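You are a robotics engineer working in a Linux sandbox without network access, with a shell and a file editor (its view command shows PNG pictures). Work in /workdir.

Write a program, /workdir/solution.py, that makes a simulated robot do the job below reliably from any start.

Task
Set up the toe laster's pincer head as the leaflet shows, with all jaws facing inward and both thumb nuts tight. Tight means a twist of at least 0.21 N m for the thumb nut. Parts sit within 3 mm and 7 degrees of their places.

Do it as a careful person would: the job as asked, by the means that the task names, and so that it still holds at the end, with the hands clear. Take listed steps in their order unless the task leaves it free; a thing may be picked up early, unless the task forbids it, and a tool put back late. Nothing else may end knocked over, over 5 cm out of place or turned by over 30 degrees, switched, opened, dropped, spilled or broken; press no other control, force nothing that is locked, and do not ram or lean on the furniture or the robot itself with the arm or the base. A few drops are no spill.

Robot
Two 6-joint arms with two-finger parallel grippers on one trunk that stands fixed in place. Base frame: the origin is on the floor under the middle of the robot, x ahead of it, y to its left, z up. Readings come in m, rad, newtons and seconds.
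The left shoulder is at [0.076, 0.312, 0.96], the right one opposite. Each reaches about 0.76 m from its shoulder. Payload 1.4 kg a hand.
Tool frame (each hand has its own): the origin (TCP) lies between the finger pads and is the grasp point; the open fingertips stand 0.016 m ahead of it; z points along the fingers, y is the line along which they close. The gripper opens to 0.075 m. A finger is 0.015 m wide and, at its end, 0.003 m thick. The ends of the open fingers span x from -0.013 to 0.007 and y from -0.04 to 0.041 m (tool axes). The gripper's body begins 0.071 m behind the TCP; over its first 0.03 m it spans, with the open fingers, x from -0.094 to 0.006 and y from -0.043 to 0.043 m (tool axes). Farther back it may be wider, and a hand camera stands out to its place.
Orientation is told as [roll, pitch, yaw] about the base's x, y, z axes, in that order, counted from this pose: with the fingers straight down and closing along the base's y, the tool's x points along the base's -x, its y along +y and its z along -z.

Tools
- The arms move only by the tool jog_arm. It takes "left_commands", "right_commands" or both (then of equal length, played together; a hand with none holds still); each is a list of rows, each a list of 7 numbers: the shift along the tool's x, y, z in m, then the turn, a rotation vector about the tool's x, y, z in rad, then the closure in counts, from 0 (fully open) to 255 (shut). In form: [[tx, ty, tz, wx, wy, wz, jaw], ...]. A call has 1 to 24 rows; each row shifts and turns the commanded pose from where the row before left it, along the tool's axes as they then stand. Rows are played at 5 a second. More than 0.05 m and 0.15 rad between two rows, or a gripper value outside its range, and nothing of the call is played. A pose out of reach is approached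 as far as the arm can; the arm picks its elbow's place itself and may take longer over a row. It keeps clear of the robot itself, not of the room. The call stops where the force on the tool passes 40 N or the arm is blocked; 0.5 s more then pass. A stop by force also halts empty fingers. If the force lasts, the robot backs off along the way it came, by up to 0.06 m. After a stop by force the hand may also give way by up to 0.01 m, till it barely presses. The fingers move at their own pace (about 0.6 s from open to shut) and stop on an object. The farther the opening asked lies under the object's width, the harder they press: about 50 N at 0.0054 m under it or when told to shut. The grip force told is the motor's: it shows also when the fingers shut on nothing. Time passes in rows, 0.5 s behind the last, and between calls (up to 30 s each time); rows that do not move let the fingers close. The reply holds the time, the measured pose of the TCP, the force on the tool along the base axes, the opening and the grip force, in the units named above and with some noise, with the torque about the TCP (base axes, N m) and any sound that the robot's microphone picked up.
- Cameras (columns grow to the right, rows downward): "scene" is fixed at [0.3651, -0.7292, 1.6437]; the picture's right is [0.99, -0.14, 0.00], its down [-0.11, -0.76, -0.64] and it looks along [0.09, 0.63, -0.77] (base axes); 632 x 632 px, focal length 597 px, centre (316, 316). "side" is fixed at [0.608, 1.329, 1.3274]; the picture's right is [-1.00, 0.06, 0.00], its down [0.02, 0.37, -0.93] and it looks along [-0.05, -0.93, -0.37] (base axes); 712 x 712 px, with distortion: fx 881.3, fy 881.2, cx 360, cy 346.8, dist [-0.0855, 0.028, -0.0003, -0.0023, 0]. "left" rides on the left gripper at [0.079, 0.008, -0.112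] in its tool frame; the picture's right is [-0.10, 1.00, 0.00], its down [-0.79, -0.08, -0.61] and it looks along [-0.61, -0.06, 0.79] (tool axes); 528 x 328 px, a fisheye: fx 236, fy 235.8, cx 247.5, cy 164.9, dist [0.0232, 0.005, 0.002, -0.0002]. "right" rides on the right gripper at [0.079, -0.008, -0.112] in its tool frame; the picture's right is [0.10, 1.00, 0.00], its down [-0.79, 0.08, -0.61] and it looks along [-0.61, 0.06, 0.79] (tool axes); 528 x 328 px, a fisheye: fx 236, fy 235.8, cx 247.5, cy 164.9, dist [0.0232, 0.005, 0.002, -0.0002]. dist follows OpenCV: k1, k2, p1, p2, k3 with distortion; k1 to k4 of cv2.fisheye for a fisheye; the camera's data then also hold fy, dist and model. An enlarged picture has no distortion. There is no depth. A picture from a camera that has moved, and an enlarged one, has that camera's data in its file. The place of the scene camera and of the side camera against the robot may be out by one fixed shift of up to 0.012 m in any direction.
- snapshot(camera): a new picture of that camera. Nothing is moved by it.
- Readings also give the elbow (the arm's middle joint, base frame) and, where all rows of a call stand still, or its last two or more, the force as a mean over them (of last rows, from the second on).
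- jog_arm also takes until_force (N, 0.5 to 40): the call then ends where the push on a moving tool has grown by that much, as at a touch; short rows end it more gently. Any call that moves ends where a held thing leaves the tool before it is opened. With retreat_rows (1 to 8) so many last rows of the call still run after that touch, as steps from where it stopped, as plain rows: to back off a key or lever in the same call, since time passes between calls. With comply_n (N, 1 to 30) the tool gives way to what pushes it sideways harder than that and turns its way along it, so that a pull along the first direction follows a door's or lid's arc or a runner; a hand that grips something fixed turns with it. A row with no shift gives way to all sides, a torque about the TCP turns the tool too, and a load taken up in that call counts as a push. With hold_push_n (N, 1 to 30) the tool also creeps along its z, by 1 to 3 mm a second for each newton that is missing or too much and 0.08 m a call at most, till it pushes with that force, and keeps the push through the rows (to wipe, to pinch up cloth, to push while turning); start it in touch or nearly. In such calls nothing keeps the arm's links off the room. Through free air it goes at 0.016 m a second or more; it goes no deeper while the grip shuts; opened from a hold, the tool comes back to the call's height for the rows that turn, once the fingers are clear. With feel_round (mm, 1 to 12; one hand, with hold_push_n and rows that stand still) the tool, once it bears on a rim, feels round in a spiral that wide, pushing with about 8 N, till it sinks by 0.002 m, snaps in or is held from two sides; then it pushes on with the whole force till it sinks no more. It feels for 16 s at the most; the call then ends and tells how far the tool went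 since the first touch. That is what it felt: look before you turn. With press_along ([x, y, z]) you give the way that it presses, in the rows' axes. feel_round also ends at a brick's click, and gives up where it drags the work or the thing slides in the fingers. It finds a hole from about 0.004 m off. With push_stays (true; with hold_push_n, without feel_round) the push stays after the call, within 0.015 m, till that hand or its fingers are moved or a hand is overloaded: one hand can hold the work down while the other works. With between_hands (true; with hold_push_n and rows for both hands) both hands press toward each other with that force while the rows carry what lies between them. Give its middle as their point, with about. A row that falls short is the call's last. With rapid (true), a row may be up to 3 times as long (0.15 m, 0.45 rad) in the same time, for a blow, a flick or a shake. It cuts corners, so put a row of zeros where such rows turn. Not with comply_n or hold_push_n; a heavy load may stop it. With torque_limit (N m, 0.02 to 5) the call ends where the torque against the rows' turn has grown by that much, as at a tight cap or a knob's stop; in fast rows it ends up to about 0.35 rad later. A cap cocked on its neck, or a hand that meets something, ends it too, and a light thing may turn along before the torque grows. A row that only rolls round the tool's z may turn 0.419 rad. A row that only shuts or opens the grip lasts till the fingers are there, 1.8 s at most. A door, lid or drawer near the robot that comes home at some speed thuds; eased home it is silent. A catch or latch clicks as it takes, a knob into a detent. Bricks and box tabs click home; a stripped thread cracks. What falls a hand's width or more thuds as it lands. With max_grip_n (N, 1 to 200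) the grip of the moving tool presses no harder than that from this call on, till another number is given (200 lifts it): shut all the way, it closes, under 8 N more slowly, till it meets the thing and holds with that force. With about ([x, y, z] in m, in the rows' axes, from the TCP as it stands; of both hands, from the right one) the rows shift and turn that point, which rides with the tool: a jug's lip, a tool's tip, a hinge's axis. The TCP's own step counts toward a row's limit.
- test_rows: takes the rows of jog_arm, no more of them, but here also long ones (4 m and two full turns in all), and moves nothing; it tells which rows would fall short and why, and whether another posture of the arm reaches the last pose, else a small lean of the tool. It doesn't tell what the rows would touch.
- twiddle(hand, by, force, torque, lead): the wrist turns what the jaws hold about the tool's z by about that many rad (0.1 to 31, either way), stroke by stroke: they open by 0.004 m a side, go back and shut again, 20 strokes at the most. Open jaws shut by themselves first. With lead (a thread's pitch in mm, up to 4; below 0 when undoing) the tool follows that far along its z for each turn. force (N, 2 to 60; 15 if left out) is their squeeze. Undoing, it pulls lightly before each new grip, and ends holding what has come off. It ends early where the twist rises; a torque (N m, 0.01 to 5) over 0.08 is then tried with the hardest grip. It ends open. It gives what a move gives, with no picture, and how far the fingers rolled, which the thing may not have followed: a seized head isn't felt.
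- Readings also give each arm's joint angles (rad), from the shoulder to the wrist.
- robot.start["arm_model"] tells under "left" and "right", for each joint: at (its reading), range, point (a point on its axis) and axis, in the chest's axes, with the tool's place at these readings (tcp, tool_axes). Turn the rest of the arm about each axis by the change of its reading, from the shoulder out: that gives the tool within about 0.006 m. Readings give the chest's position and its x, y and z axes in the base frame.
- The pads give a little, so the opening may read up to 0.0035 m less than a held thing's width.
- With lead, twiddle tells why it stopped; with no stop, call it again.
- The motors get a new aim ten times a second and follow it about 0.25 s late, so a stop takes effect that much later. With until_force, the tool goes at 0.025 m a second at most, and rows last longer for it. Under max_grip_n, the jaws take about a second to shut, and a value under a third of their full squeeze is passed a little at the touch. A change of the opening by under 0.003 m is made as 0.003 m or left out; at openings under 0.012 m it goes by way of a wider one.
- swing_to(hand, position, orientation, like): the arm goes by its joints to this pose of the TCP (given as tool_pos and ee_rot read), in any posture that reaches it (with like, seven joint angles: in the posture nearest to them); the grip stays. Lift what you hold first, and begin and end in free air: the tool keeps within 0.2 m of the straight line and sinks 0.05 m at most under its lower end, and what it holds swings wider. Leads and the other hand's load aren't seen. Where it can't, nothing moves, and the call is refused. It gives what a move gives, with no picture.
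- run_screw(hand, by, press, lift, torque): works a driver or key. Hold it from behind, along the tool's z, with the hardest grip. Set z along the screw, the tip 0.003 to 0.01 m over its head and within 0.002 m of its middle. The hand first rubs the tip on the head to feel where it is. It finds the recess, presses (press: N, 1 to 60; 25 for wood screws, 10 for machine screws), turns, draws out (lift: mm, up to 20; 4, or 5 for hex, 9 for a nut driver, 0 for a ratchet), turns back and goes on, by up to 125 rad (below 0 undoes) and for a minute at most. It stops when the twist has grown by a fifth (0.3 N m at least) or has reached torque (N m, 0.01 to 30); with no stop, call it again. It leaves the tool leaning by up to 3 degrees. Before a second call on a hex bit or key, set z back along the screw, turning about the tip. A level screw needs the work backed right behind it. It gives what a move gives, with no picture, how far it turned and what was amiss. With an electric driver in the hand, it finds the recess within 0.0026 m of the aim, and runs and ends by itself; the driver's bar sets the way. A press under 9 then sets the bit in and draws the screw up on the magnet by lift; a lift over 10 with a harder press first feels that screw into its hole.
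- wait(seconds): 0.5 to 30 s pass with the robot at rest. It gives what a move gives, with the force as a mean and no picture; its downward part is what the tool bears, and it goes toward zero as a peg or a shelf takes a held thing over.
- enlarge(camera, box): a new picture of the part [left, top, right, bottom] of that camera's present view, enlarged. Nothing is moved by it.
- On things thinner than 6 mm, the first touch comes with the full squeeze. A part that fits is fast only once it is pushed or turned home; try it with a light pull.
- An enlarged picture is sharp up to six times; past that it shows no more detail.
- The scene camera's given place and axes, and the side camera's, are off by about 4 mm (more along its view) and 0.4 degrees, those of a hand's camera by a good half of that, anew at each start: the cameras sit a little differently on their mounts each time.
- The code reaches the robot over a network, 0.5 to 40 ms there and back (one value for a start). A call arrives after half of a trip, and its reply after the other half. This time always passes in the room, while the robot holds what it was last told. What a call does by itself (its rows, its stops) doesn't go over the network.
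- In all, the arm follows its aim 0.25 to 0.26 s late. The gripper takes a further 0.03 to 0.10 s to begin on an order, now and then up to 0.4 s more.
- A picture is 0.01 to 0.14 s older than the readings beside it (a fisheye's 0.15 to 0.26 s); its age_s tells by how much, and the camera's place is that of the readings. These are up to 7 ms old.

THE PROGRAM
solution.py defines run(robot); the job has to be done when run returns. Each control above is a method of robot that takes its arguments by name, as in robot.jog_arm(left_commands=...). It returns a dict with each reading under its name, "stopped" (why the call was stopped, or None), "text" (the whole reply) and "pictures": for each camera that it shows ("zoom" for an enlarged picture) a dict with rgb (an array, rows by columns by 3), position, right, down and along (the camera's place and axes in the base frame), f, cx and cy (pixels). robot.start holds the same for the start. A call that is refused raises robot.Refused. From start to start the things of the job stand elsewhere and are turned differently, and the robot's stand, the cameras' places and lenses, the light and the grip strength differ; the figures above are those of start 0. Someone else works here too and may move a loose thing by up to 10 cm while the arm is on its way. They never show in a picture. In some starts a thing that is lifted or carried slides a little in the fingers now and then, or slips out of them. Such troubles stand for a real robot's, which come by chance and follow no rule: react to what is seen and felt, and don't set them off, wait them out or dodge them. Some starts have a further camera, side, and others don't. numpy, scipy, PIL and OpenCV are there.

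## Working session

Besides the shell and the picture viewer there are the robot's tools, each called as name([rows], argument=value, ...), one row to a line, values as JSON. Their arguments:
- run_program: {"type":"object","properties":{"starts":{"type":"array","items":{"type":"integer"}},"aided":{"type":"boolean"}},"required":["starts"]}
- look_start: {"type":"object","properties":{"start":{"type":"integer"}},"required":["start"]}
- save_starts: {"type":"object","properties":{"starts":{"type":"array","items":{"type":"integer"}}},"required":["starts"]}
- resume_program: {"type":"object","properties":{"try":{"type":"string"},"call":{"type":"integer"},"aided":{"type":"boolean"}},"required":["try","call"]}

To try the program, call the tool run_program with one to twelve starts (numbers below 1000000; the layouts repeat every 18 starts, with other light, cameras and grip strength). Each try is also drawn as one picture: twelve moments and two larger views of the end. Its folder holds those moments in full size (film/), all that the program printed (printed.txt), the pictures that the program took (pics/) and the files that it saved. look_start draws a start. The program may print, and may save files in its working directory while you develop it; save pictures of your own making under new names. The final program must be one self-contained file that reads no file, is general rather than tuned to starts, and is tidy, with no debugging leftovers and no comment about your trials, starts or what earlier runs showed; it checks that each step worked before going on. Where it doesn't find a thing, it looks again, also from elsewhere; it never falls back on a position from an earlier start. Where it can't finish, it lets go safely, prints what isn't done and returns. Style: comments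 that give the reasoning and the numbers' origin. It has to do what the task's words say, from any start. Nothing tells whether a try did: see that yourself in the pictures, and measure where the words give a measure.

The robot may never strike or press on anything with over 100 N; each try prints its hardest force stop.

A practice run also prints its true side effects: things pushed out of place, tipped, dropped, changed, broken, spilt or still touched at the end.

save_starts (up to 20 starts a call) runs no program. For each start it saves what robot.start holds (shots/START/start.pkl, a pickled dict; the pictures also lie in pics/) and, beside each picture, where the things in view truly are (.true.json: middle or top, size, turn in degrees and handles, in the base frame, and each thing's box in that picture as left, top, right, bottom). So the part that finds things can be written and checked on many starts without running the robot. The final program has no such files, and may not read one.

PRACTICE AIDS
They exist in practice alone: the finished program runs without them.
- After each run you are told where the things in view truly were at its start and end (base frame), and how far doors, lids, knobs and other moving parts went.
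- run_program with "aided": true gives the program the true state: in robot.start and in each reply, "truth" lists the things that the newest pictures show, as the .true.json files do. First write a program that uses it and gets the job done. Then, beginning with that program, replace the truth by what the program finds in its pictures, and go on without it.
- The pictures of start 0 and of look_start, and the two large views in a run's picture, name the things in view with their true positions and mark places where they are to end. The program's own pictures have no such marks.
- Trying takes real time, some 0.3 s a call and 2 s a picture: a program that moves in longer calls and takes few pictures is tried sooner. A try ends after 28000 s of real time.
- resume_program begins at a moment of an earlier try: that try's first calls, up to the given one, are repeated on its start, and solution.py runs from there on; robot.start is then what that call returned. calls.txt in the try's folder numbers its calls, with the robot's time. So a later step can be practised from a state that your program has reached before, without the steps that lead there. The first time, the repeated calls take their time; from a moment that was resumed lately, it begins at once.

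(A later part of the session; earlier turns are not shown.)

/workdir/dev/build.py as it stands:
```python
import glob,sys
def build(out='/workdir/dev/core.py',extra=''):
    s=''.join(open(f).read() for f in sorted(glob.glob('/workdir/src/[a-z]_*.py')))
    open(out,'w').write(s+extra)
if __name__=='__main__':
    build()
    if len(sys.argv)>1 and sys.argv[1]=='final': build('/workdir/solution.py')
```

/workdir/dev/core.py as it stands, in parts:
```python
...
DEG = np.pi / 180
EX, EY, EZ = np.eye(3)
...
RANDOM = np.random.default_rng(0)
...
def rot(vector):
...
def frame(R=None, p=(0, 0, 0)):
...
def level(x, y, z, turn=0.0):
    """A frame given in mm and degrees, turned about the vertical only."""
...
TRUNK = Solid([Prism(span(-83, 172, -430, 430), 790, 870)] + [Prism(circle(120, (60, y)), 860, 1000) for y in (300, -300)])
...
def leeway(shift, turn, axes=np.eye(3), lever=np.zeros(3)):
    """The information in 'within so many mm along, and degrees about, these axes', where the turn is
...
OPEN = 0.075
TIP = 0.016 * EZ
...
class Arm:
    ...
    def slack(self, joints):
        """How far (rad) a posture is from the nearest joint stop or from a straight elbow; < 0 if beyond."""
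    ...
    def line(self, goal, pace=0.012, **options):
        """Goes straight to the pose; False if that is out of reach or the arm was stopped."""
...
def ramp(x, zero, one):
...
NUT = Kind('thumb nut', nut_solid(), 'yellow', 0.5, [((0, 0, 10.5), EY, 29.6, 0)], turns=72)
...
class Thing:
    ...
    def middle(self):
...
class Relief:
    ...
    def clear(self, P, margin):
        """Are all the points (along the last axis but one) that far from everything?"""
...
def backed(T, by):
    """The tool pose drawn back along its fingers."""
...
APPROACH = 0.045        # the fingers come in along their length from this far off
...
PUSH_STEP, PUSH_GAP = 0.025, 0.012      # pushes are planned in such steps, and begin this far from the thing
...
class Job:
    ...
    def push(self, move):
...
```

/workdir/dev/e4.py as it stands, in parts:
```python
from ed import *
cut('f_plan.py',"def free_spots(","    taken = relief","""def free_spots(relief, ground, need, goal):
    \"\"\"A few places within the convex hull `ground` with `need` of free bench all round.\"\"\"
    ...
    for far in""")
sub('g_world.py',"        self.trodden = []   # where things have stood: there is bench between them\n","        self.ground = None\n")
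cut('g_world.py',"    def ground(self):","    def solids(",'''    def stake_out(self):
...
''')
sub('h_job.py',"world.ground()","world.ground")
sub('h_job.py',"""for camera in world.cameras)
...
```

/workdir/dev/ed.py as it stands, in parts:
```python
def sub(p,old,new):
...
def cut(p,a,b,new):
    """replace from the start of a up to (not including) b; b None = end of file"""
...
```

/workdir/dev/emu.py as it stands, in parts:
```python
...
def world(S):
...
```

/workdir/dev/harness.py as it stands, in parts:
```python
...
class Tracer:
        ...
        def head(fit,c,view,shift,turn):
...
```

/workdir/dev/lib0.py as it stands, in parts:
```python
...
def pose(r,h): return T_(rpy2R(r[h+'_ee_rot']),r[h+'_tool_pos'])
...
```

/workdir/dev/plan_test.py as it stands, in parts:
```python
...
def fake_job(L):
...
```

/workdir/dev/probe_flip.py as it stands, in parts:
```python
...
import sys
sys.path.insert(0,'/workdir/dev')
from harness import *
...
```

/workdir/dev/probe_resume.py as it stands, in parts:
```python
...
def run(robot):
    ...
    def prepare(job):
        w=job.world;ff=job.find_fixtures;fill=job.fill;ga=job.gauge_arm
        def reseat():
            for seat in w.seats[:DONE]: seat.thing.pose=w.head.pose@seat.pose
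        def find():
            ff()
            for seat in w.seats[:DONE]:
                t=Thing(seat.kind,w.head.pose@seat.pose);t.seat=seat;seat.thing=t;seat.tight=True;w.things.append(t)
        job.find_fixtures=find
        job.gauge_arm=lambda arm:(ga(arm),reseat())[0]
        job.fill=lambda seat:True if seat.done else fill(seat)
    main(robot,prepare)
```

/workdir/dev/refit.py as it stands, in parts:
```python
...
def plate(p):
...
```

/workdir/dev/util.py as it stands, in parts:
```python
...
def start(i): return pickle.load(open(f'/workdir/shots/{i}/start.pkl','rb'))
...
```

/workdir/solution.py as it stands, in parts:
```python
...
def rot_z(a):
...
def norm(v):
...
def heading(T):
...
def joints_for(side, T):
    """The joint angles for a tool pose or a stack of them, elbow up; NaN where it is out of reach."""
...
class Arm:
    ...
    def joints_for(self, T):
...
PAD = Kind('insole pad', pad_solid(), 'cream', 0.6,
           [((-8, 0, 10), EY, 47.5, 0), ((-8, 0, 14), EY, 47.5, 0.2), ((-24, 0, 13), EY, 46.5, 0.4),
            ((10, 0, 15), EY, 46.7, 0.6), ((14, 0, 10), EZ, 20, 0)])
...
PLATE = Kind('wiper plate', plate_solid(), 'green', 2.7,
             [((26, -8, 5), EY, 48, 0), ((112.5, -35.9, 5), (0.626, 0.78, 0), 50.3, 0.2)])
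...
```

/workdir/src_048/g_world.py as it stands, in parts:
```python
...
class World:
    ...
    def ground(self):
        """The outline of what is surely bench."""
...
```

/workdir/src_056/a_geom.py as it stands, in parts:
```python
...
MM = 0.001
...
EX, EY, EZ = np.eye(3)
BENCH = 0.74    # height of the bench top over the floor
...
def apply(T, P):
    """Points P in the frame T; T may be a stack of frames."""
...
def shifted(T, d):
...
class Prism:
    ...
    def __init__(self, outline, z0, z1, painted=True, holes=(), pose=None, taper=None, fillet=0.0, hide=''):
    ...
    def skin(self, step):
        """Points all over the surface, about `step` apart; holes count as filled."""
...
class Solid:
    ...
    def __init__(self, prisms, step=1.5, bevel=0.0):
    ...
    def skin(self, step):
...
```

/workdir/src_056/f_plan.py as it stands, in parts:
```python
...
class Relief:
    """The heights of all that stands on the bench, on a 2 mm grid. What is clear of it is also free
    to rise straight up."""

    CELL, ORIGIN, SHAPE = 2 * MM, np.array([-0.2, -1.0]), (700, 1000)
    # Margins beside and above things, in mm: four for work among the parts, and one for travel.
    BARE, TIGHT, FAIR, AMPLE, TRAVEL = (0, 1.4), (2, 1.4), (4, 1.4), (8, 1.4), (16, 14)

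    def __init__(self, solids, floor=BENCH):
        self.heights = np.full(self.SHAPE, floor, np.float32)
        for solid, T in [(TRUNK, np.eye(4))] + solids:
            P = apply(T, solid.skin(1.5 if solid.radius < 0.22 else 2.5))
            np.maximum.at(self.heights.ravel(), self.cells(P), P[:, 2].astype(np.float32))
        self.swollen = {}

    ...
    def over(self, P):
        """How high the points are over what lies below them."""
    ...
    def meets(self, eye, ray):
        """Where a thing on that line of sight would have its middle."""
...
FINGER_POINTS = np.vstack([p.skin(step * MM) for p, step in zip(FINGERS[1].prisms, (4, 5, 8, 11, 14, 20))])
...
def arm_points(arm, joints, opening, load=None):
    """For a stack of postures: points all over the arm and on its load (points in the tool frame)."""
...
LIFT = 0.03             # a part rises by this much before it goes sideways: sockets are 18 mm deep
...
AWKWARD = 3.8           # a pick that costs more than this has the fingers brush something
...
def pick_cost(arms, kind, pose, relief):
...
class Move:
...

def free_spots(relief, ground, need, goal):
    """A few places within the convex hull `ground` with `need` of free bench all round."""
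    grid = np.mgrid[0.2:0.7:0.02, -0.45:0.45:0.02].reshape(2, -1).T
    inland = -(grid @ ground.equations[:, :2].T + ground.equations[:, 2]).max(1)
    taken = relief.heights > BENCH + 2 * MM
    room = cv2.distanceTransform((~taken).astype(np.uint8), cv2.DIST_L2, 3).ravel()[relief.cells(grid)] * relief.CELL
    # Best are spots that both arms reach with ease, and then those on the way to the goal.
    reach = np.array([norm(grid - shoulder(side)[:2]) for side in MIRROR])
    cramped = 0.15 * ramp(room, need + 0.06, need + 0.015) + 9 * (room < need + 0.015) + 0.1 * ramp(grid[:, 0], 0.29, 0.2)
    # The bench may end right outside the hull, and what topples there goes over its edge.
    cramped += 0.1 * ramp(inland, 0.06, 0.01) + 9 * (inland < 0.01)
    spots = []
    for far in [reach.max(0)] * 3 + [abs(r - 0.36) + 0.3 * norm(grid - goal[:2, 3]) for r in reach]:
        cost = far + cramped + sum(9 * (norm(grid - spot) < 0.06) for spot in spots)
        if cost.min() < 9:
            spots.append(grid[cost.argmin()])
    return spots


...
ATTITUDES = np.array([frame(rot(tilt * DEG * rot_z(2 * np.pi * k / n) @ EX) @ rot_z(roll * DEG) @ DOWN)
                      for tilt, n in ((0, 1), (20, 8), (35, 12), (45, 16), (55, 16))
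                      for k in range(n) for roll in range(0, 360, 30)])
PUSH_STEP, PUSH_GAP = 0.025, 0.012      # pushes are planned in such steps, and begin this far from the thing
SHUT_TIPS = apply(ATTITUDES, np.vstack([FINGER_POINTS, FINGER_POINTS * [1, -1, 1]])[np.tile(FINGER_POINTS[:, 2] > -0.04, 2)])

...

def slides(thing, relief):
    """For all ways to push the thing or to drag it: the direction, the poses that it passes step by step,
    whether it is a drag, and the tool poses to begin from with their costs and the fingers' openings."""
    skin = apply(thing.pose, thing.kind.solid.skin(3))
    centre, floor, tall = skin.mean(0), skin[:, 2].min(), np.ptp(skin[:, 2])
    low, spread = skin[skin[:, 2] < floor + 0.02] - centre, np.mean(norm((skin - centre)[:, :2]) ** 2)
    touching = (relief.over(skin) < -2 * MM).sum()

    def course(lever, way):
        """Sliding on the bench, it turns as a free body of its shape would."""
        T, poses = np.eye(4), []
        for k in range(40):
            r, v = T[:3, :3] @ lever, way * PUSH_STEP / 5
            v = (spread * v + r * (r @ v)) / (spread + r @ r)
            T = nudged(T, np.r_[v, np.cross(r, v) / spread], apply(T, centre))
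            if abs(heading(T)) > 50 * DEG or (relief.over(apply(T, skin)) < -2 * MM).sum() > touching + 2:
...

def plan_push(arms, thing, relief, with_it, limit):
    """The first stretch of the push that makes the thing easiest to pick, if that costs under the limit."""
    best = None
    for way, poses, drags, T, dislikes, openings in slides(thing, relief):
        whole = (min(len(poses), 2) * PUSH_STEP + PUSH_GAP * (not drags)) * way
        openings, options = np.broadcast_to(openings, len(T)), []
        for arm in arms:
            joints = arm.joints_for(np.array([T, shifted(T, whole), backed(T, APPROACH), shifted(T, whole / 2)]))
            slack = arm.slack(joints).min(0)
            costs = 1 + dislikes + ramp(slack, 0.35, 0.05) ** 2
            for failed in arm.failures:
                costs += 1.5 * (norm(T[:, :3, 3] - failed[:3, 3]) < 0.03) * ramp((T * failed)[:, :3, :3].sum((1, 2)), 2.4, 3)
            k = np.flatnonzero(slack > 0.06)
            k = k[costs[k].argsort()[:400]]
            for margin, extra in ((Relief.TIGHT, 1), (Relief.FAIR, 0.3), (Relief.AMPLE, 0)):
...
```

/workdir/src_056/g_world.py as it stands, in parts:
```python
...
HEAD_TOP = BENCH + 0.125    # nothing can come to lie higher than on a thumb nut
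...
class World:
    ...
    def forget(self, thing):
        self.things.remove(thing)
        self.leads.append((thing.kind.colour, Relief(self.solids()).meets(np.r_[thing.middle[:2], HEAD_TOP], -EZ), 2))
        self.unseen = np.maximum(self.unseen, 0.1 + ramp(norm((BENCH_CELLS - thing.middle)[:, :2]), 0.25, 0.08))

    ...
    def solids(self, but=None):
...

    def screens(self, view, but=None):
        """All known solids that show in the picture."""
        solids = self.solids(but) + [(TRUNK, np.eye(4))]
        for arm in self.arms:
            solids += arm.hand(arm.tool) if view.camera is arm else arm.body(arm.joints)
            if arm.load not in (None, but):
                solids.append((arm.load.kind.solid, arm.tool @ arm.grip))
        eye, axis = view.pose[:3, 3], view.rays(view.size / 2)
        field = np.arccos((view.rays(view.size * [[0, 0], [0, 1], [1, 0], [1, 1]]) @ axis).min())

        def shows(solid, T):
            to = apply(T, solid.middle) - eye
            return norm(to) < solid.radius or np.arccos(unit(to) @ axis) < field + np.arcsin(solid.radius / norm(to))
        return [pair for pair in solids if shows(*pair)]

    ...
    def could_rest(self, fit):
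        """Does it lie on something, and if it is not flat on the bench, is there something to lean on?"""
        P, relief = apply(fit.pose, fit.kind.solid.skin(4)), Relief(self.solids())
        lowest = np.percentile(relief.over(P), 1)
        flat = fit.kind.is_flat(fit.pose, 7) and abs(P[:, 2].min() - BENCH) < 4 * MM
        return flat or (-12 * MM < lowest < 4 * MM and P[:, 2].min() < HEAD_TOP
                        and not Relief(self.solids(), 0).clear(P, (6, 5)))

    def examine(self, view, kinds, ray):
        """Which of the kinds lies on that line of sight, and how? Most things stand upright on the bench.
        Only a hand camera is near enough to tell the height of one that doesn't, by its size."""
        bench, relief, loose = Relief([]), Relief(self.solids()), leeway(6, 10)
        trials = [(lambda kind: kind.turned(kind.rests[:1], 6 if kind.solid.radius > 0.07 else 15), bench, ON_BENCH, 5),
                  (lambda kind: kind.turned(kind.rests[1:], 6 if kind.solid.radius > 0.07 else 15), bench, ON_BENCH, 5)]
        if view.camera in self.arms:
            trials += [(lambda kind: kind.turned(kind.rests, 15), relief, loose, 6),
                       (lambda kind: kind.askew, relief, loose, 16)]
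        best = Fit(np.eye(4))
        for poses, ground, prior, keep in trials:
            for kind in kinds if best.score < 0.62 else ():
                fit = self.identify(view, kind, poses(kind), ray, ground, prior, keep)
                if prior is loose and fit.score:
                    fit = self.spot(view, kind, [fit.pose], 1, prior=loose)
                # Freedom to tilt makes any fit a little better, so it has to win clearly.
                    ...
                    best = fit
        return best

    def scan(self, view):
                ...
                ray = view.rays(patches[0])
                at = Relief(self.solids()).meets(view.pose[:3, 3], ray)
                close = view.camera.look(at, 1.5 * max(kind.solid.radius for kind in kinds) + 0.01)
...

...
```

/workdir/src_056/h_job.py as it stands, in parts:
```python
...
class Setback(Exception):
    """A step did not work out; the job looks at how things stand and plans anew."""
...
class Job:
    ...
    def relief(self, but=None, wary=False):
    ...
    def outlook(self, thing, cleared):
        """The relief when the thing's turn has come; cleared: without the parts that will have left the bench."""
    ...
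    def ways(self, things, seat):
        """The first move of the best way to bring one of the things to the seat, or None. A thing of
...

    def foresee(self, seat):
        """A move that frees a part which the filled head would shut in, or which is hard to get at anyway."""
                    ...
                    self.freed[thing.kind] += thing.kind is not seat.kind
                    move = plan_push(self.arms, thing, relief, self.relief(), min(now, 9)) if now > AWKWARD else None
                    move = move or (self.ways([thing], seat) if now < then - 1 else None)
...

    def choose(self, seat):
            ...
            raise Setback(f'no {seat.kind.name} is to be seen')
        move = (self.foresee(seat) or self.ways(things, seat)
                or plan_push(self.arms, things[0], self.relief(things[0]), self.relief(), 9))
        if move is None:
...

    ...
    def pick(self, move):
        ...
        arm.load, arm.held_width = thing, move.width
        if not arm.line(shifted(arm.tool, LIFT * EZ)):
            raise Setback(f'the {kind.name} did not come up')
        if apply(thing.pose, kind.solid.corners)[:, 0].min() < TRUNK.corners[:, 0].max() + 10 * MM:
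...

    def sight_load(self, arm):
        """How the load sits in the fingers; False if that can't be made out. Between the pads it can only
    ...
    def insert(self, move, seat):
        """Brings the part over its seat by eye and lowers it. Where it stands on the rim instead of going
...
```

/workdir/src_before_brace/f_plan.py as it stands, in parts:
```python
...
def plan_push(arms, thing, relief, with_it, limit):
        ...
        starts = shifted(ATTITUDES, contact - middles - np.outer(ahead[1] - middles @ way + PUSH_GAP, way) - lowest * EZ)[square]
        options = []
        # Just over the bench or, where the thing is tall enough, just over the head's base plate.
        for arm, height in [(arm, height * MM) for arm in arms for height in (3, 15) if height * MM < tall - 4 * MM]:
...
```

```bash
cd /workdir/dev; cat > /tmp/e1.py <<'E'
import sys;sys.path.insert(0,'/workdir/dev')
from ed import *
sub('f_plan.py','''    to rise straight up."""
''','''    to rise straight up. The trunk counts as standing there too, unless the question is what things rest on:
    they may lie under it."""
''')
sub('f_plan.py','''    def __init__(self, solids, floor=BENCH):
        self.heights = np.full(self.SHAPE, floor, np.float32)
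        for solid, T in [(TRUNK, np.eye(4))] + solids:''','''    def __init__(self, solids, floor=BENCH, trunk=True):
        self.heights = np.full(self.SHAPE, floor, np.float32)
        for solid, T in [(TRUNK, np.eye(4))] * trunk + solids:''')
sub('g_world.py',"Relief(self.solids()).meets(np.r_[thing.middle[:2], HEAD_TOP], -EZ), 2))","self.supports().meets(np.r_[thing.middle[:2], HEAD_TOP], -EZ), 2))")
sub('g_world.py',"fit.kind.solid.skin(4)), Relief(self.solids())","fit.kind.solid.skin(4)), self.supports()")
sub('g_world.py',"bench, relief, loose = Relief([]), Relief(self.solids()), leeway(6, 10)","bench, relief, loose = Relief([], trunk=False), self.supports(), leeway(6, 10)")
sub('g_world.py',"at = Relief(self.solids()).meets(view.pose[:3, 3], ray)","at = self.supports().meets(view.pose[:3, 3], ray)")
sub('g_world.py','''    def screens(self, view, but=None):''','''    def supports(self):
        return Relief(self.solids(), trunk=False)

    def screens(self, view, but=None):''')
cut('h_job.py',"        if not arm.line(shifted(arm.tool, LIFT * EZ)):\n            raise Setback(f'the {kind.name} did not come up')","    def sight_load",'''        # The trunk overhangs the bench: a part that is under it, or would scrape up along it, is drawn out first.
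        P, (_, half, foot), front = apply(thing.pose, kind.solid.skin(3)), abs(TRUNK.corners).min(0), TRUNK.corners[:, 0].max()
        out = front + 10 * MM - P[abs(P[:, 1]) < TRUNK.corners[:, 1].max() + 10 * MM, 0].min(initial=9)
        first = LIFT
        for step in steps:
            if not arm.line(shifted(arm.tool, step)):
                raise Setback(f'the {kind.name} did not come up')

''')
E
sleep 240; cat /tmp/pa.txt /tmp/pb.txt; sed -n 1,60p ../src/a_geom.py | grep -n "def \|BENCH" 
```

```text
0: to:(wi)L2.9p50@-165/35>R4.7/45 co:R5.5/45 co:L7.6/10>R4.5/36 si:L4.9/45 si:R3.7/36 si:L6.5/0>L3.5/40 si:L4.1/45 in:R4.0/30 la:R0.2/10 wi:L4.7/50 wi:R2.9/20 th:R2.9/40~l25 th:L4.4/50~r28 86s
1: to:R0.1/10 co:L1.5/10 co:R3.6/10 si:L0.6/0 si:R2.1/0 si:L3.0/0>L0.0/0 si:L0.2/0 in:L1.8/10 la:R1.6/10 wi:L2.1/0 wi:R1.8/0 th:L0.7/10~l34 th:R0.6/0~r34 112s
10: to:(in)L2.8d30_50@150/40>(th)R3.3d75_50@-90/49>R4.1/0>R0.7/30 co:R3.8/29 co:L6.9/0>R3.8/29 si:R1.3/30 si:R3.2/29 si:L3.1/0>R0.1/10 si:L4.2/36 in:L7.8/50 la:R1.2/10 wi:L9.0/30>L3.0/30 wi:R2.3/10 th:R2.4/30~l26 th:R4.4/40~r34 94s
9: to:R0.0/0 co:L4.5/0>R1.5/0 co:R8.0/24>R1.4/0 si:R0.0/0 si:R0.0/0 si:R0.5/0 si:R3.6/36 in:L5.5/0>L2.0/20 la:R3.9/40>R0.0/0 wi:L2.0/0 wi:R1.8/0 th:L0.6/0~l34 th:R0.6/0~r34 123s
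19:BENCH = 0.74    # height of the bench top over the floor
25:def rot(vector):
29:def rot_z(a):
34:def frame(R=None, p=(0, 0, 0)):
42:def level(x, y, z, turn=0.0):
47:def inv(T):
51:def apply(T, P):
58:def shifted(T, d):
```

```bash
cd /workdir/dev; python3 - <<'E'
s=open('/tmp/e1.py').read()
i=s.index("        # The trunk overhangs the bench")
s=s[:i]+'''        # The trunk overhangs the bench. What is under it, or would scrape up along it, is drawn out on the way.
        P, ends = apply(thing.pose, kind.solid.skin(3)), TRUNK.corners.max(0)
        under = (ends - abs(P))[:, :2].min(1)
        room = np.clip(TRUNK.corners[:, 2].min() - 5 * MM - P[under > 0, 2].max(initial=0), 3 * MM, LIFT)
        out = max(ends[0] + 10 * MM - P[under > -10 * MM, 0].min(initial=9), 0)
        if not all(arm.line(shifted(arm.tool, step)) for step in (room * EZ, out * EX, (LIFT - room) * EZ) if step.any()):
            raise Setback(f'the {kind.name} did not come up')

\'\'\')
'''
exec(s)
cut('f_plan.py',"SHUT_TIPS = ","def slides(",'''LOWER_FINGER = FINGER_POINTS[FINGER_POINTS[:, 2] > -0.04]


class Fingertips:
    """Ways to reach down with the end of a finger: the tool's attitudes and openings, and which finger it is."""

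    def __init__(self, attitudes, openings, sides):
        self.attitudes, self.openings = attitudes, openings
        self.costs = 0.3 * (np.arccos(-attitudes[:, 2, 2]) / (45 * DEG)) ** 2
        points = (LOWER_FINGER + openings[:, None, None] / 2 * EY) * (1 + np.outer(sides - 1, EY))[:, None]
        self.points = apply(attitudes, points)
        self.ends = apply(attitudes, (TIP + np.outer(sides * (openings / 2 + 1.5 * MM), EY))[:, None])[:, 0]

    @staticmethod
    def at_random():
        """Some thousands, since it may be a narrow gap that the hand has to reach through."""
        T = np.tile(np.eye(4), (20000, 1, 1))
        T[:, :3, :3] = Rotation.from_quat(RANDOM.normal(size=(len(T), 4))).as_matrix()
        T = T[T[:, 2, 2] < -0.5]
        return Fingertips(T, RANDOM.choice(np.linspace(0, OPEN, 6), len(T)), RANDOM.choice([1, -1], len(T)))

    def at_side(self, contact, way, tall):
        """The tool poses from which to push that way at a thing's foot, their costs, and the openings."""
        lowest, ends = self.points[..., 2].min(1, keepdims=True), self.ends * [1, 1, 0]
        # Fingers that lean over the thing meet its upper edge; past 45 degrees they would only press it down.
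        ahead = [np.where(self.points[..., 2] - lowest < height, self.points @ way, -9).max(1)
                 for height in (4 * MM, min(tall - 3 * MM, 0.02))]
        lean = (ahead[1] - ahead[0]) / min(tall, 0.023)
        T = shifted(self.attitudes, contact - ends - np.outer(ahead[1] - ends @ way + PUSH_GAP, way) - lowest * EZ)
        costs, k = self.costs + 2 * ramp(lean, 0.2, 0.8), lean < 0.8
        # Just over the bench; where the thing is tall enough, also halfway up a nut and over the head's base plate.
        heights = [height for height in (3 * MM, 9 * MM, 15 * MM) if height < tall - 4 * MM]
        return (np.vstack([shifted(T[k], h * EZ) for h in heights]), np.concatenate([costs[k] + 40 * h for h in heights]),
                np.tile(self.openings[k], len(heights)))

    def on_top(self, contact):
        """The same for poses in which the fingertip's lower corner is 3 mm over that point. A drag may tip
        the thing over, so it costs more than a push."""
        across = self.attitudes[:, :3, 0]
        corners = self.ends - (across[:, 2:] / 0.2).clip(-1, 1) * 6.5 * MM * across
        return shifted(self.attitudes, contact + 3 * MM * EZ - corners), self.costs + 1.5, self.openings


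SHUT = Fingertips(np.tile(ATTITUDES, (2, 1, 1)), np.zeros(2 * len(ATTITUDES)), np.repeat([1, -1], len(ATTITUDES)))


''')
E
sed -n '/^def slides/,/^class Push/p' ../src/f_plan.py | tail -22; cat /tmp/pa.txt /tmp/pb.txt | cut -c1-130
```

```text
            if abs(heading(T)) > 50 * DEG or (relief.over(apply(T, skin)) < -2 * MM).sum() > touching + 2:
                break
            poses += [T @ thing.pose] * (k % 5 == 4)
        return poses

    for way in [rot_z(a * DEG) @ EX for a in range(0, 360, 15)]:
        # A plate is too heavy to follow a fingertip on its top, and the rest would topple; so would a
        # nut, which stands on its collar, if the fingertip were not behind its middle.
        poses = course(np.zeros(3), way) if thing.kind in (NUT, PAD) and abs(thing.pose[2, 2]) > 0.99 else []
        if poses:
            yield way, poses, True, *on_top(np.r_[centre[:2], floor + tall] - 7 * MM * way)
        side = np.cross(EZ, way)
        for offset in np.arange(-3, 4) * 0.024:
            first = [(low @ way)[abs(low @ side - offset - d) < 3 * MM].min(initial=9) for d in (-5 * MM, 0, 5 * MM)]
            lever = first[1] * way + offset * side
            # On a face that is over 30 degrees askew the fingertip would slip off.
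            poses = course(lever, way) if max(first) < 1 and abs(first[2] - first[0]) < 6 * MM else []
            if poses:
                yield way, poses, False, *at_side(np.r_[(centre + lever)[:2], floor], way, tall), 0


class Push:
0: to:(wi)L2.9p50@-165/35>R4.7/45 co:R5.5/45 co:L7.6/10>R4.5/36 si:L4.9/45 si:R3.7/36 si:L6.5/0>L3.5/40 si:L4.1/45 in:R4.0/30 la:R
1: to:R0.1/10 co:L1.5/10 co:R3.6/10 si:L0.6/0 si:R2.1/0 si:L3.0/0>L0.0/0 si:L0.2/0 in:L1.8/10 la:R1.6/10 wi:L2.1/0 wi:R1.8/0 th:L0
2: to:R4.0/30>R0.3/20 co:R3.8/29 co:L6.3/30>R2.5/10 si:R0.9/20 si:R0.0/0 si:R0.4/10 si:R3.6/36 in:L4.0/40 la:R0.3/20 wi:L2.6/20 wi
10: to:(in)L2.8d30_50@150/40>(th)R3.3d75_50@-90/49>R4.1/0>R0.7/30 co:R3.8/29 co:L6.9/0>R3.8/29 si:R1.3/30 si:R3.2/29 si:L3.1/0>R0.
9: to:R0.0/0 co:L4.5/0>R1.5/0 co:R8.0/24>R1.4/0 si:R0.0/0 si:R0.0/0 si:R0.5/0 si:R3.6/36 in:L5.5/0>L2.0/20 la:R3.9/40>R0.0/0 wi:L2
```

```bash
cd /workdir/dev; pkill -f plan_test; python3 - <<'E'
from ed import *
cut('f_plan.py','''    """Ways to reach down with the end of a finger''',"    @staticmethod\n    def at_random",'''    """Ways to reach down with the fingers' ends: the tool's attitudes and openings, and for each a row of
    the sides (1 or -1) of the fingers that are to touch."""

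    def __init__(self, attitudes, openings, sides):
        self.attitudes, self.openings = attitudes, openings
        self.costs = 0.3 * (np.arccos(-attitudes[:, 2, 2]) / (45 * DEG)) ** 2
        finger = LOWER_FINGER + openings[:, None, None] / 2 * EY
        self.points = apply(attitudes, np.hstack([finger * (1 + np.outer(side - 1, EY))[:, None] for side in sides.T]))
        self.ends = apply(attitudes, (TIP + np.outer(sides.mean(1) * (openings / 2 + 1.5 * MM), EY))[:, None])[:, 0]

''')
sub('f_plan.py','''"""Some thousands, since it may be a narrow gap that the hand has to reach through."""''','''"""Some thousands with one finger, since it may be a narrow gap that the hand has to reach through."""''')
sub('f_plan.py',"RANDOM.choice([1, -1], len(T)))","RANDOM.choice([1, -1], (len(T), 1)))")
sub('f_plan.py',"SHUT = Fingertips(np.tile(ATTITUDES, (2, 1, 1)), np.zeros(2 * len(ATTITUDES)), np.repeat([1, -1], len(ATTITUDES)))","SHUT = Fingertips(ATTITUDES, np.zeros(len(ATTITUDES)), np.tile([1, -1], (len(ATTITUDES), 1)))")
sub('f_plan.py',"def slides(thing, relief):","def slides(thing, relief, ground):")
sub('f_plan.py','''    touching = (relief.over(skin) < -2 * MM).sum()
''','''    touching, edge = (relief.over(skin) < -2 * MM).sum(), min(inland(centre, ground), 0)
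    one_finger = Fingertips.at_random()
''')
sub('f_plan.py','''            if abs(heading(T)) > 50 * DEG or (relief.over(apply(T, skin)) < -2 * MM).sum() > touching + 2:
                break
''','''            if (abs(heading(T)) > 50 * DEG or (relief.over(apply(T, skin)) < -2 * MM).sum() > touching + 2
                    or inland(apply(T, centre), ground) < edge):
                break
''')
sub('f_plan.py',"*on_top(np.r_[centre[:2], floor + tall] - 7 * MM * way)","*one_finger.on_top(np.r_[centre[:2], floor + tall] - 8.5 * MM * way)")
sub('f_plan.py','''            if poses:
                yield way, poses, False, *at_side(np.r_[(centre + lever)[:2], floor], way, tall), 0
''','''            for tips in (SHUT, one_finger)[:bool(poses) * (1 + (offset == 0 and thing.kind is not PLATE))]:
                yield way, poses, False, *tips.at_side(np.r_[(centre + lever)[:2], floor], way, tall)
''')
sub('f_plan.py',"def plan_push(arms, thing, relief, with_it, limit):","def plan_push(arms, thing, relief, with_it, ground, limit):")
sub('f_plan.py',"in slides(thing, relief):","in slides(thing, relief, ground):")
sub('f_plan.py',"        openings, options = np.broadcast_to(openings, len(T)), []\n","        options = []\n")
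sub('f_plan.py','''def free_spots(''','''def inland(P, ground):
    """How far the points lie within the convex hull `ground`. The bench may end right outside it."""
    return -(P[..., :2] @ ground.equations[:, :2].T + ground.equations[:, 2]).max(-1)


def free_spots(''')
sub('f_plan.py',"    inland = -(grid @ ground.equations[:, :2].T + ground.equations[:, 2]).max(1)\n","")
sub('f_plan.py','''    # The bench may end right outside the hull, and what topples there goes over its edge.
    cramped += 0.1 * ramp(inland, 0.06, 0.01) + 9 * (inland < 0.01)''','''    # What topples near the bench's edge goes over it.
    cramped += 0.1 * ramp(inland(grid, ground), 0.06, 0.01) + 9 * (inland(grid, ground) < 0.01)''')
sub('h_job.py',"move = plan_push(self.arms, thing, relief, self.relief(), min(now, 9)) if now > AWKWARD else None","move = self.shift(thing, min(now, 9)) if now > AWKWARD else None")
sub('h_job.py','''        move = (self.foresee(seat) or self.ways(things, seat)
                or plan_push(self.arms, things[0], self.relief(things[0]), self.relief(), 9))''','''        move = self.foresee(seat) or self.ways(things, seat) or self.shift(things[0], 9)''')
sub('h_job.py','''    def foresee(self, seat):''','''    def shift(self, thing, limit):
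        return plan_push(self.arms, thing, self.relief(thing), self.relief(), self.world.ground, limit)

    def foresee(self, seat):''')
E
python3 build.py >/dev/null; cp ../final_056.py ../solution.py
cat > push_test.py <<'E'
from plan_test import *
def show(m):
    if m is None: return 'None'
    return f"{m.arm.side[0].upper()} cost {m.cost:.1f} {'drag' if m.drags else 'push'} open {m.opening/MM:.0f} {norm(m.stroke)/MM:.0f}mm@{np.degrees(np.arctan2(*m.stroke[1::-1])):.0f} tilt {np.degrees(np.arccos(-m.start[2,2])):.0f} low {(arm_points(m.arm,m.arm.joints_for(m.start)[None],m.opening)[0,:,2].min()-BENCH)/MM:.0f}"
if __name__=='__main__':
  for L in sys.argv[1:]:
    job=fake_job(int(L));w=job.world
    for t in w.things:
        if t.kind.grips:
            rel=job.relief(t);now,then=(pick_cost(job.arms,t.kind,t.pose,r) for r in (rel,job.outlook(t,True)))
            if then>AWKWARD:
                t0=time.time();print(L,t.kind.name,t.middle.round(3),f'now {now:.1f} then {then:.1f}',show(job.shift(t,min(now,9))) if now>AWKWARD else '',f'{time.time()-t0:.0f}s',flush=True)
E
export OMP_NUM_THREADS=1 OPENBLAS_NUM_THREADS=1; (python3 push_test.py 10 0 1 2 3 5 6 7 8 > /tmp/pa.txt 2>&1 &) ; timeout 500 python3 push_test.py 4 9 11 12 13 14 15 16 17 > /tmp/pb.txt 2>&1;  cat /tmp/pa.txt /tmp/pb.txt
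```

```text
10 insole pad [0.665 0.064 0.75 ] now inf then inf L cost 4.2 push open 0 25mm@-90 tilt 35 low 3 8s
10 thumb nut [ 0.69  -0.161  0.748] now 6.6 then inf R cost 4.9 drag open 30 50mm@-90 tilt 53 low 3 10s
0 wiper plate [0.674 0.416 0.745] now inf then inf L cost 2.9 push open 0 50mm@-165 tilt 35 low 3 6s
11 corner pincer [0.184 0.035 0.777] now 4.4 then 4.4 None 6s
13 thumb nut [ 0.245 -0.053  0.748] now 1.3 then inf  0s
13 toe pincer [ 0.597 -0.353  0.752] now inf then inf R cost 3.5 push open 0 50mm@60 tilt 20 low 15 3s
15 thumb nut [ 0.244 -0.096  0.748] now 2.5 then inf  0s
```

```bash
cd /workdir/dev; cat /tmp/pa.txt /tmp/pb.txt | tail -n +8; cat > /tmp/t.py <<'E'
import sys;sys.path.insert(0,'/workdir/dev')
from push_test import *
job=fake_job(10);w=job.world
t=[t for t in w.things if t.kind is NUT and t.middle[0]>0.65][0]
print(w.head.pose[:3,3],w.leaflet.pose[:3,3],heading(w.leaflet.pose)/DEG)
def opts(t):
    relief,with_it=job.relief(t),job.relief()
    for way,poses,drags,T,dis,op in slides(t,relief,w.ground):
        whole=(min(len(poses),2)*PUSH_STEP+PUSH_GAP*(not drags))*way
        s=''
        for arm in job.arms:
            J=arm.joints_for(np.array([T,shifted(T,whole),backed(T,APPROACH),shifted(T,whole/2)]));sl=arm.slack(J).min(0)
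            k=np.flatnonzero(sl>0.06);n=[len(k)]
            for q,am in zip(J,(with_it,relief)*2):
                k=k[am.clear(arm_points(arm,q[k],op[k]),Relief.TIGHT)];n.append(len(k))
            s+=f' {arm.side[0]}{n}'
        print(round(np.degrees(np.arctan2(way[1],way[0]))),len(poses),'drag' if drags else 'push',len(T),s,[round(pick_cost(job.arms,NUT,p,relief),1) for p in poses[:4]] if drags or abs(t.pose[2,2])<.9 and len(T)>2500 else '')
print('flat');opts(t)
T=level(0,0,0,0)@frame(rot(90*DEG*EX));T=shifted(T,np.r_[[0.686,-0.182]-apply(T,NUT.solid.middle)[:2],BENCH+0.0148]);t.pose=T;print('rim',T[:3,2],pick_cost(job.arms,NUT,T,job.relief(t)))
opts(t)
E
export OMP_NUM_THREADS=1 OPENBLAS_NUM_THREADS=1; python3 /tmp/t.py
```

```text
13 thumb nut [ 0.245 -0.053  0.748] now 1.3 then inf  0s
13 toe pincer [ 0.597 -0.353  0.752] now inf then inf R cost 3.5 push open 0 50mm@60 tilt 20 low 15 3s
15 thumb nut [ 0.244 -0.096  0.748] now 2.5 then inf  0s
[ 0.535 -0.1    0.74 ] [ 0.782 -0.147  0.74 ] 3.815357374376599
flat
0 3 drag 4988  l[0, 0, 0, 0, 0] r[278, 4, 4, 1, 1] [np.float64(inf), np.float64(inf), np.float64(inf)]
0 3 push 1036  l[0, 0, 0, 0, 0] r[94, 0, 0, 0, 0] 
0 3 push 8566  l[0, 0, 0, 0, 0] r[680, 0, 0, 0, 0] 
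15 3 drag 4988  l[0, 0, 0, 0, 0] r[274, 5, 5, 1, 1] [np.float64(inf), np.float64(inf), np.float64(inf)]
15 3 push 1026  l[0, 0, 0, 0, 0] r[92, 0, 0, 0, 0] 
15 3 push 8564  l[0, 0, 0, 0, 0] r[666, 0, 0, 0, 0] 
30 3 drag 4988  l[0, 0, 0, 0, 0] r[279, 5, 4, 1, 1] [np.float64(inf), np.float64(inf), np.float64(inf)]
30 3 push 1026  l[0, 0, 0, 0, 0] r[96, 0, 0, 0, 0] 
30 3 push 8596  l[0, 0, 0, 0, 0] r[684, 0, 0, 0, 0] 
45 4 drag 4988  l[0, 0, 0, 0, 0] r[300, 8, 1, 1, 1] [np.float64(inf), np.float64(inf), np.float64(inf), np.float64(inf)]
45 4 push 1028  l[0, 0, 0, 0, 0] r[108, 0, 0, 0, 0] 
45 4 push 8546  l[0, 0, 0, 0, 0] r[733, 1, 0, 0, 0] 
60 5 drag 4988  l[0, 0, 0, 0, 0] r[338, 14, 2, 2, 2] [np.float64(inf), np.float64(inf), np.float64(inf), np.float64(inf)]
60 5 push 1026  l[0, 0, 0, 0, 0] r[114, 4, 0, 0, 0] 
60 5 push 8504  l[0, 0, 0, 0, 0] r[786, 27, 0, 0, 0] 
75 8 drag 4988  l[0, 0, 0, 0, 0] r[393, 21, 0, 0, 0] [np.float64(inf), np.float64(inf), np.float64(inf), np.float64(inf)]
75 8 push 1026  l[0, 0, 0, 0, 0] r[118, 11, 0, 0, 0] 
75 8 push 8454  l[0, 0, 0, 0, 0] r[824, 61, 0, 0, 0] 
90 7 drag 4988  l[0, 0, 0, 0, 0] r[450, 28, 0, 0, 0] [np.float64(inf), np.float64(inf), np.float64(inf), np.float64(inf)]
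90 7 push 1036  l[0, 0, 0, 0, 0] r[128, 24, 0, 0, 0] 
90 7 push 8474  l[0, 0, 0, 0, 0] r[842, 97, 0, 0, 0] 
105 2 drag 4988  l[0, 0, 0, 0, 0] r[480, 27, 0, 0, 0] [np.float64(inf), np.float64(inf)]
105 2 push 1026  l[0, 0, 0, 0, 0] r[120, 21, 0, 0, 0] 
105 2 push 8532  l[0, 0, 0, 0, 0] r[828, 104, 0, 0, 0] 
120 1 drag 4988  l[0, 0, 0, 0, 0] r[502, 27, 2, 2, 2] [np.float64(inf)]
120 1 push 1026  l[0, 0, 0, 0, 0] r[102, 16, 0, 0, 0] 
120 1 push 8530  l[0, 0, 0, 0, 0] r[743, 100, 9, 9, 9] 
-120 1 drag 4988  l[0, 0, 0, 0, 0] r[485, 12, 5, 3, 3] [np.float64(inf)]
-120 1 push 1026  l[0, 0, 0, 0, 0] r[68, 0, 0, 0, 0] 
-120 1 push 8572  l[0, 0, 0, 0, 0] r[505, 0, 0, 0, 0] 
-105 2 drag 4988  l[0, 0, 0, 0, 0] r[489, 11, 6, 4, 4] [np.float64(inf), np.float64(2.6)]
-105 2 push 1026  l[0, 0, 0, 0, 0] r[90, 0, 0, 0, 0] 
-105 2 push 8520  l[0, 0, 0, 0, 0] r[621, 0, 0, 0, 0] 
-90 8 drag 4988  l[0, 0, 0, 0, 0] r[491, 9, 3, 3, 3] [np.float64(2.2), np.float64(1.3), np.float64(1.3), np.float64(1.2)]
-90 8 push 1036  l[0, 0, 0, 0, 0] r[114, 0, 0, 0, 0] 
-90 8 push 8550  l[0, 0, 0, 0, 0] r[784, 0, 0, 0, 0] 
-75 8 drag 4988  l[0, 0, 0, 0, 0] r[476, 6, 2, 1, 1] [np.float64(1.9), np.float64(1.4), np.float64(1.5), np.float64(1.5)]
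-75 8 push 1026  l[0, 0, 0, 0, 0] r[128, 0, 0, 0, 0] 
-75 8 push 8564  l[0, 0, 0, 0, 0] r[862, 0, 0, 0, 0] 
-60 7 drag 4988  l[0, 0, 0, 0, 0] r[429, 4, 0, 0, 0] [np.float64(3.9), np.float64(1.9), np.float64(2.0), np.float64(2.7)]
-60 7 push 1026  l[0, 0, 0, 0, 0] r[128, 0, 0, 0, 0] 
-60 7 push 8576  l[0, 0, 0, 0, 0] r[880, 0, 0, 0, 0] 
-45 5 drag 4988  l[0, 0, 0, 0, 0] r[377, 1, 0, 0, 0] [np.float64(inf), np.float64(inf), np.float64(inf), np.float64(inf)]
-45 5 push 1028  l[0, 0, 0, 0, 0] r[124, 0, 0, 0, 0] 
-45 5 push 8558  l[0, 0, 0, 0, 0] r[850, 0, 0, 0, 0] 
-30 3 drag 4988  l[0, 0, 0, 0, 0] r[330, 1, 1, 0, 0] [np.float64(inf), np.float64(inf), np.float64(inf)]
-30 3 push 1026  l[0, 0, 0, 0, 0] r[110, 0, 0, 0, 0] 
-30 3 push 8582  l[0, 0, 0, 0, 0] r[782, 0, 0, 0, 0] 
-15 3 drag 4988  l[0, 0, 0, 0, 0] r[296, 3, 3, 1, 1] [np.float64(inf), np.float64(inf), np.float64(inf)]
-15 3 push 1026  l[0, 0, 0, 0, 0] r[102, 0, 0, 0, 0] 
-15 3 push 8546  l[0, 0, 0, 0, 0] r[720, 0, 0, 0, 0] 
rim [ 0. -1.  0.] inf
0 3 push 1425  l[0, 0, 0, 0, 0] r[159, 0, 0, 0, 0] 
0 3 push 11949  l[0, 0, 0, 0, 0] r[1142, 7, 5, 4, 2] [np.float64(1.9), np.float64(inf), np.float64(inf)]
15 3 push 1413  l[0, 0, 0, 0, 0] r[165, 0, 0, 0, 0] 
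15 3 push 11934  l[0, 0, 0, 0, 0] r[1150, 17, 10, 5, 3] [np.float64(3.1), np.float64(inf), np.float64(inf)]
30 4 push 1428  l[0, 0, 0, 0, 0] r[183, 2, 0, 0, 0] 
30 4 push 12012  l[0, 0, 0, 0, 0] r[1192, 24, 6, 4, 4] [np.float64(inf), np.float64(inf), np.float64(inf), np.float64(inf)]
60 6 push 1428  l[0, 0, 0, 0, 0] r[177, 16, 1, 1, 1] 
60 6 push 12036  l[0, 0, 0, 0, 0] r[1262, 107, 7, 6, 6] [np.float64(inf), np.float64(inf), np.float64(inf), np.float64(inf)]
75 8 push 1413  l[0, 0, 0, 0, 0] r[184, 38, 2, 2, 2] 
75 8 push 12051  l[0, 0, 0, 0, 0] r[1304, 212, 3, 3, 3] [np.float64(inf), np.float64(inf), np.float64(inf), np.float64(inf)]
90 8 push 1425  l[0, 0, 0, 0, 0] r[198, 58, 3, 3, 3] 
90 8 push 12192  l[0, 0, 0, 0, 0] r[1346, 278, 0, 0, 0] [np.float64(inf), np.float64(inf), np.float64(inf), np.float64(inf)]
105 1 push 1413  l[0, 0, 0, 0, 0] r[179, 63, 14, 13, 13] 
105 1 push 12147  l[0, 0, 0, 0, 0] r[1267, 282, 41, 36, 36] [np.float64(inf)]
-105 7 push 1413  l[0, 0, 0, 0, 0] r[126, 0, 0, 0, 0] 
-105 7 push 12081  l[0, 0, 0, 0, 0] r[913, 0, 0, 0, 0] [np.float64(inf), np.float64(inf), np.float64(0.9), np.float64(0.9)]
-90 8 push 1425  l[0, 0, 0, 0, 0] r[174, 0, 0, 0, 0] 
-90 8 push 12120  l[0, 0, 0, 0, 0] r[1157, 0, 0, 0, 0] [np.float64(inf), np.float64(2.1), np.float64(1.2), np.float64(1.2)]
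-75 8 push 1413  l[0, 0, 0, 0, 0] r[198, 0, 0, 0, 0] 
-75 8 push 12090  l[0, 0, 0, 0, 0] r[1331, 0, 0, 0, 0] [np.float64(2.5), np.float64(1.4), np.float64(1.5), np.float64(1.8)]
-60 8 push 1428  l[0, 0, 0, 0, 0] r[204, 0, 0, 0, 0] 
-60 8 push 12057  l[0, 0, 0, 0, 0] r[1361, 1, 0, 0, 0] [np.float64(1.4), np.float64(1.7), np.float64(inf), np.float64(inf)]
-45 5 push 1446  l[0, 0, 0, 0, 0] r[189, 0, 0, 0, 0] 
-45 5 push 12024  l[0, 0, 0, 0, 0] r[1274, 0, 0, 0, 0] [np.float64(1.5), np.float64(inf), np.float64(inf), np.float64(inf)]
-30 4 push 1428  l[0, 0, 0, 0, 0] r[185, 0, 0, 0, 0] 
-30 4 push 11988  l[0, 0, 0, 0, 0] r[1209, 0, 0, 0, 0] [np.float64(1.7), np.float64(inf), np.float64(inf), np.float64(inf)]
-15 3 push 1413  l[0, 0, 0, 0, 0] r[180, 0, 0, 0, 0] 
-15 3 push 11952  l[0, 0, 0, 0, 0] r[1193, 2, 1, 0, 0] [np.float64(1.8), np.float64(inf), np.float64(inf)]
```

```bash
cd /workdir/dev; python3 - <<'E'
from ed import *
cut('f_plan.py','''    def on_top(self, contact):''',"SHUT = ",'''    def on_top(self, contact, dislike):
        """The same for poses in which the fingertip's lower corner is 3 mm over that point."""
        across = self.attitudes[:, :3, 0]
        corners = self.ends - (across[:, 2:] / 0.2).clip(-1, 1) * 6.5 * MM * across
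        return shifted(self.attitudes, contact + 3 * MM * EZ - corners), self.costs + dislike, self.openings


''')
cut('f_plan.py','''    for way in [rot_z(a * DEG) @ EX for a in range(0, 360, 15)]:''',"        side = np.cross(EZ, way)",'''    # Dragged by its top, a flat pad follows. A nut, which stands on its collar, mostly does if the fingertip
    # is over the collar's rear edge. All else topples, which is a last resort; a plate is too heavy even for that.
    flat = thing.kind in (NUT, PAD) and abs(thing.pose[2, 2]) > 0.99
    top = skin[skin[:, 2] > floor + tall - MM].mean(0)
    for way in [rot_z(a * DEG) @ EX for a in range(0, 360, 15)]:
        poses = course(np.zeros(3), way) if thing.kind is not PLATE else []
        if poses:
            yield way, poses, True, *one_finger.on_top(top - flat * 8.5 * MM * way, (thing.kind is NUT) if flat else 2.5)
''')
E
python3 build.py >/dev/null; cp ../final_056.py ../solution.py
cat > /tmp/t.py <<'E'
import sys;sys.path.insert(0,'/workdir/dev')
from push_test import *
job=fake_job(10);w=job.world
t=[t for t in w.things if t.kind is NUT and t.middle[0]>0.65][0]
if sys.argv[1]=='full':
    for seat in w.seats[:11]:
        x=[x for x in w.things if x.kind is seat.kind and not x.seat and (x.kind is not PLATE or x.pose[2,2]*seat.pose[2,2]>0)][0]
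        x.pose=w.head.pose@seat.pose;x.seat=seat;seat.thing=x
for xy,a in (([0.686,-0.182],0),([0.686,-0.182],0),([0.69,-0.175],30),([0.68,-0.18],-20),([0.70,-0.17],90)):
    T=level(0,0,0,a)@frame(rot(90*DEG*EX));T=shifted(T,np.r_[xy-apply(T,NUT.solid.middle)[:2],BENCH+0.0148]);t.pose=T
    t0=time.time();now=pick_cost(job.arms,NUT,T,job.relief(t));print(sys.argv[1],xy,a,round(now,1),show(job.shift(t,min(now,9))),round(time.time()-t0),flush=True)
E
export OMP_NUM_THREADS=1 OPENBLAS_NUM_THREADS=1; python3 /tmp/t.py full > /tmp/pb.txt & python3 /tmp/t.py empty; python3 push_test.py 10 13 0; wait; cat /tmp/pb.txt; cat /tmp/pa.txt
```

```text
empty [0.686, -0.182] 0 inf R cost 5.0 drag open 30 50mm@-105 tilt 30 low 17 28
empty [0.686, -0.182] 0 inf R cost 5.1 drag open 15 50mm@-105 tilt 37 low 31 30
empty [0.69, -0.175] 30 3.1 None 10
empty [0.68, -0.18] -20 inf R cost 5.3 drag open 30 50mm@-90 tilt 32 low 31 20
empty [0.7, -0.17] 90 inf R cost 5.5 drag open 75 50mm@-90 tilt 49 low 32 21
10 insole pad [0.665 0.064 0.75 ] now inf then inf L cost 2.8 drag open 15 50mm@150 tilt 41 low 22 6s
10 thumb nut [ 0.69  -0.161  0.748] now 6.6 then inf R cost 4.4 drag open 30 50mm@-90 tilt 53 low 3 11s
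13 thumb nut [ 0.245 -0.053  0.748] now 1.3 then inf  0s
13 toe pincer [ 0.597 -0.353  0.752] now inf then inf R cost 3.5 push open 0 50mm@60 tilt 20 low 15 4s
0 wiper plate [0.674 0.416 0.745] now inf then inf L cost 2.9 push open 0 50mm@-165 tilt 35 low 3 5s
full [0.686, -0.182] 0 inf R cost 5.6 drag open 0 50mm@-105 tilt 51 low 5 11
full [0.686, -0.182] 0 inf R cost 5.3 drag open 45 50mm@-105 tilt 55 low 4 14
full [0.69, -0.175] 30 inf R cost 7.8 drag open 45 50mm@-75 tilt 57 low 3 9
full [0.68, -0.18] -20 inf R cost 5.4 drag open 60 50mm@-90 tilt 43 low 31 9
full [0.7, -0.17] 90 inf None 7
10 insole pad [0.665 0.064 0.75 ] now inf then inf L cost 4.2 push open 0 25mm@-90 tilt 35 low 3 8s
10 thumb nut [ 0.69  -0.161  0.748] now 6.6 then inf R cost 4.9 drag open 30 50mm@-90 tilt 53 low 3 10s
0 wiper plate [0.674 0.416 0.745] now inf then inf L cost 2.9 push open 0 50mm@-165 tilt 35 low 3 6s
6 insole pad [0.469 0.011 0.75 ] now inf then inf L cost 2.8 push open 15 50mm@180 tilt 16 low 3 13s
6 thumb nut [ 0.687 -0.097  0.748] now 2.2 then inf  0s
6 wiper plate [0.6   0.178 0.745] now inf then inf L cost 2.6 push open 0 50mm@-165 tilt 35 low 3 7s
7 corner pincer [ 0.298 -0.454  0.753] now inf then inf R cost 2.7 push open 0 50mm@-15 tilt 35 low 2 1s
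```

```bash
cd /workdir/dev; sed -e 's/^DONE=12/DONE=2;UPTO=3/' -e 's/job.fill=lambda seat:True if seat.done else fill(seat)/job.fill=lambda seat:True if seat.done or w.seats.index(seat)>=UPTO else fill(seat)/' probe_resume.py > probe_r2.py; python3 build.py >/dev/null; cp probe_r2.py ../solution.py; cat brief.sh
```

```text
#!/bin/bash
# setbacks and outcome of runs
for d in "$@"; do echo "== $d"; grep -E 'Setback|STOP|SHORT|SOUND|PUSH|ROCK|SHED|NO WAY|Not done|set up|END|Traceback|Error|prove|^FILL' /workdir/runs/$d/o.txt | cut -c1-130 | awk '/^FILL/{f=$0;next}{if(f){print f;f=""};print}'; done
```

resume_program(try="056_start333", call=162, aided=true)

```text
start 333: the program ran to its end; ended at 489 s after 143 calls; force stops 0; side effects: none; picture: runs/058_start333/film.png
truly, at the start (base frame, m): toe pincer middle [0.326, -0.299, 0.777], turned 164.0 degrees; corner pincer middle [0.241, 0.298, 0.777], turned -45.0 degrees; corner pincer middle [0.187, -0.43, 0.777], turned 130.0 degrees; side pincer middle [0.274, 0.238, 0.783], turned -96.0 degrees; side pincer middle [0.248, -0.31, 0.783], turned -88.0 degrees; side pincer middle [0.265, 0.146, 0.783], turned -96.0 degrees; side pincer middle [0.26, 0.101, 0.783], turned -96.0 degrees; insole pad middle [0.428, 0.099, 0.75], turned 60.0 degrees; last guide middle [0.642, -0.273, 0.759], turned -61.0 degrees; wiper plate middle [0.424, 0.215, 0.745], turned -91.0 degrees; wiper plate middle [0.488, -0.454, 0.745], turned 117.0 degrees; thumb nut middle [0.53, 0.325, 0.748], turned 25.0 degrees; thumb nut middle [0.492, -0.319, 0.748], turned 87.0 degrees; pincer holder middle [0.272, 0.169, 0.75], turned -96.0 degrees; pincer holder middle [0.255, -0.365, 0.75], turned -88.0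 degrees
truly, at the end (base frame, m): toe pincer middle [0.449, -0.1, 0.789], turned -91.0 degrees; corner pincer middle [0.432, -0.066, 0.789], turned -43.0 degrees; corner pincer middle [0.433, -0.134, 0.789], turned -137.0 degrees; side pincer middle [0.274, 0.238, 0.783], turned -96.0 degrees; side pincer middle [0.248, -0.31, 0.783], turned -88.0 degrees; side pincer middle [0.265, 0.146, 0.783], turned -96.0 degrees; side pincer middle [0.26, 0.101, 0.783], turned -96.0 degrees; insole pad middle [0.428, 0.099, 0.75], turned 60.0 degrees; last guide middle [0.642, -0.273, 0.759], turned -61.0 degrees; wiper plate middle [0.424, 0.215, 0.745], turned -91.0 degrees; wiper plate middle [0.488, -0.454, 0.745], turned 117.0 degrees; thumb nut middle [0.53, 0.325, 0.748], turned 25.0 degrees; thumb nut middle [0.492, -0.319, 0.748], turned 87.0 degrees; pincer holder middle [0.255, -0.365, 0.75], turned -88.0 degrees
```

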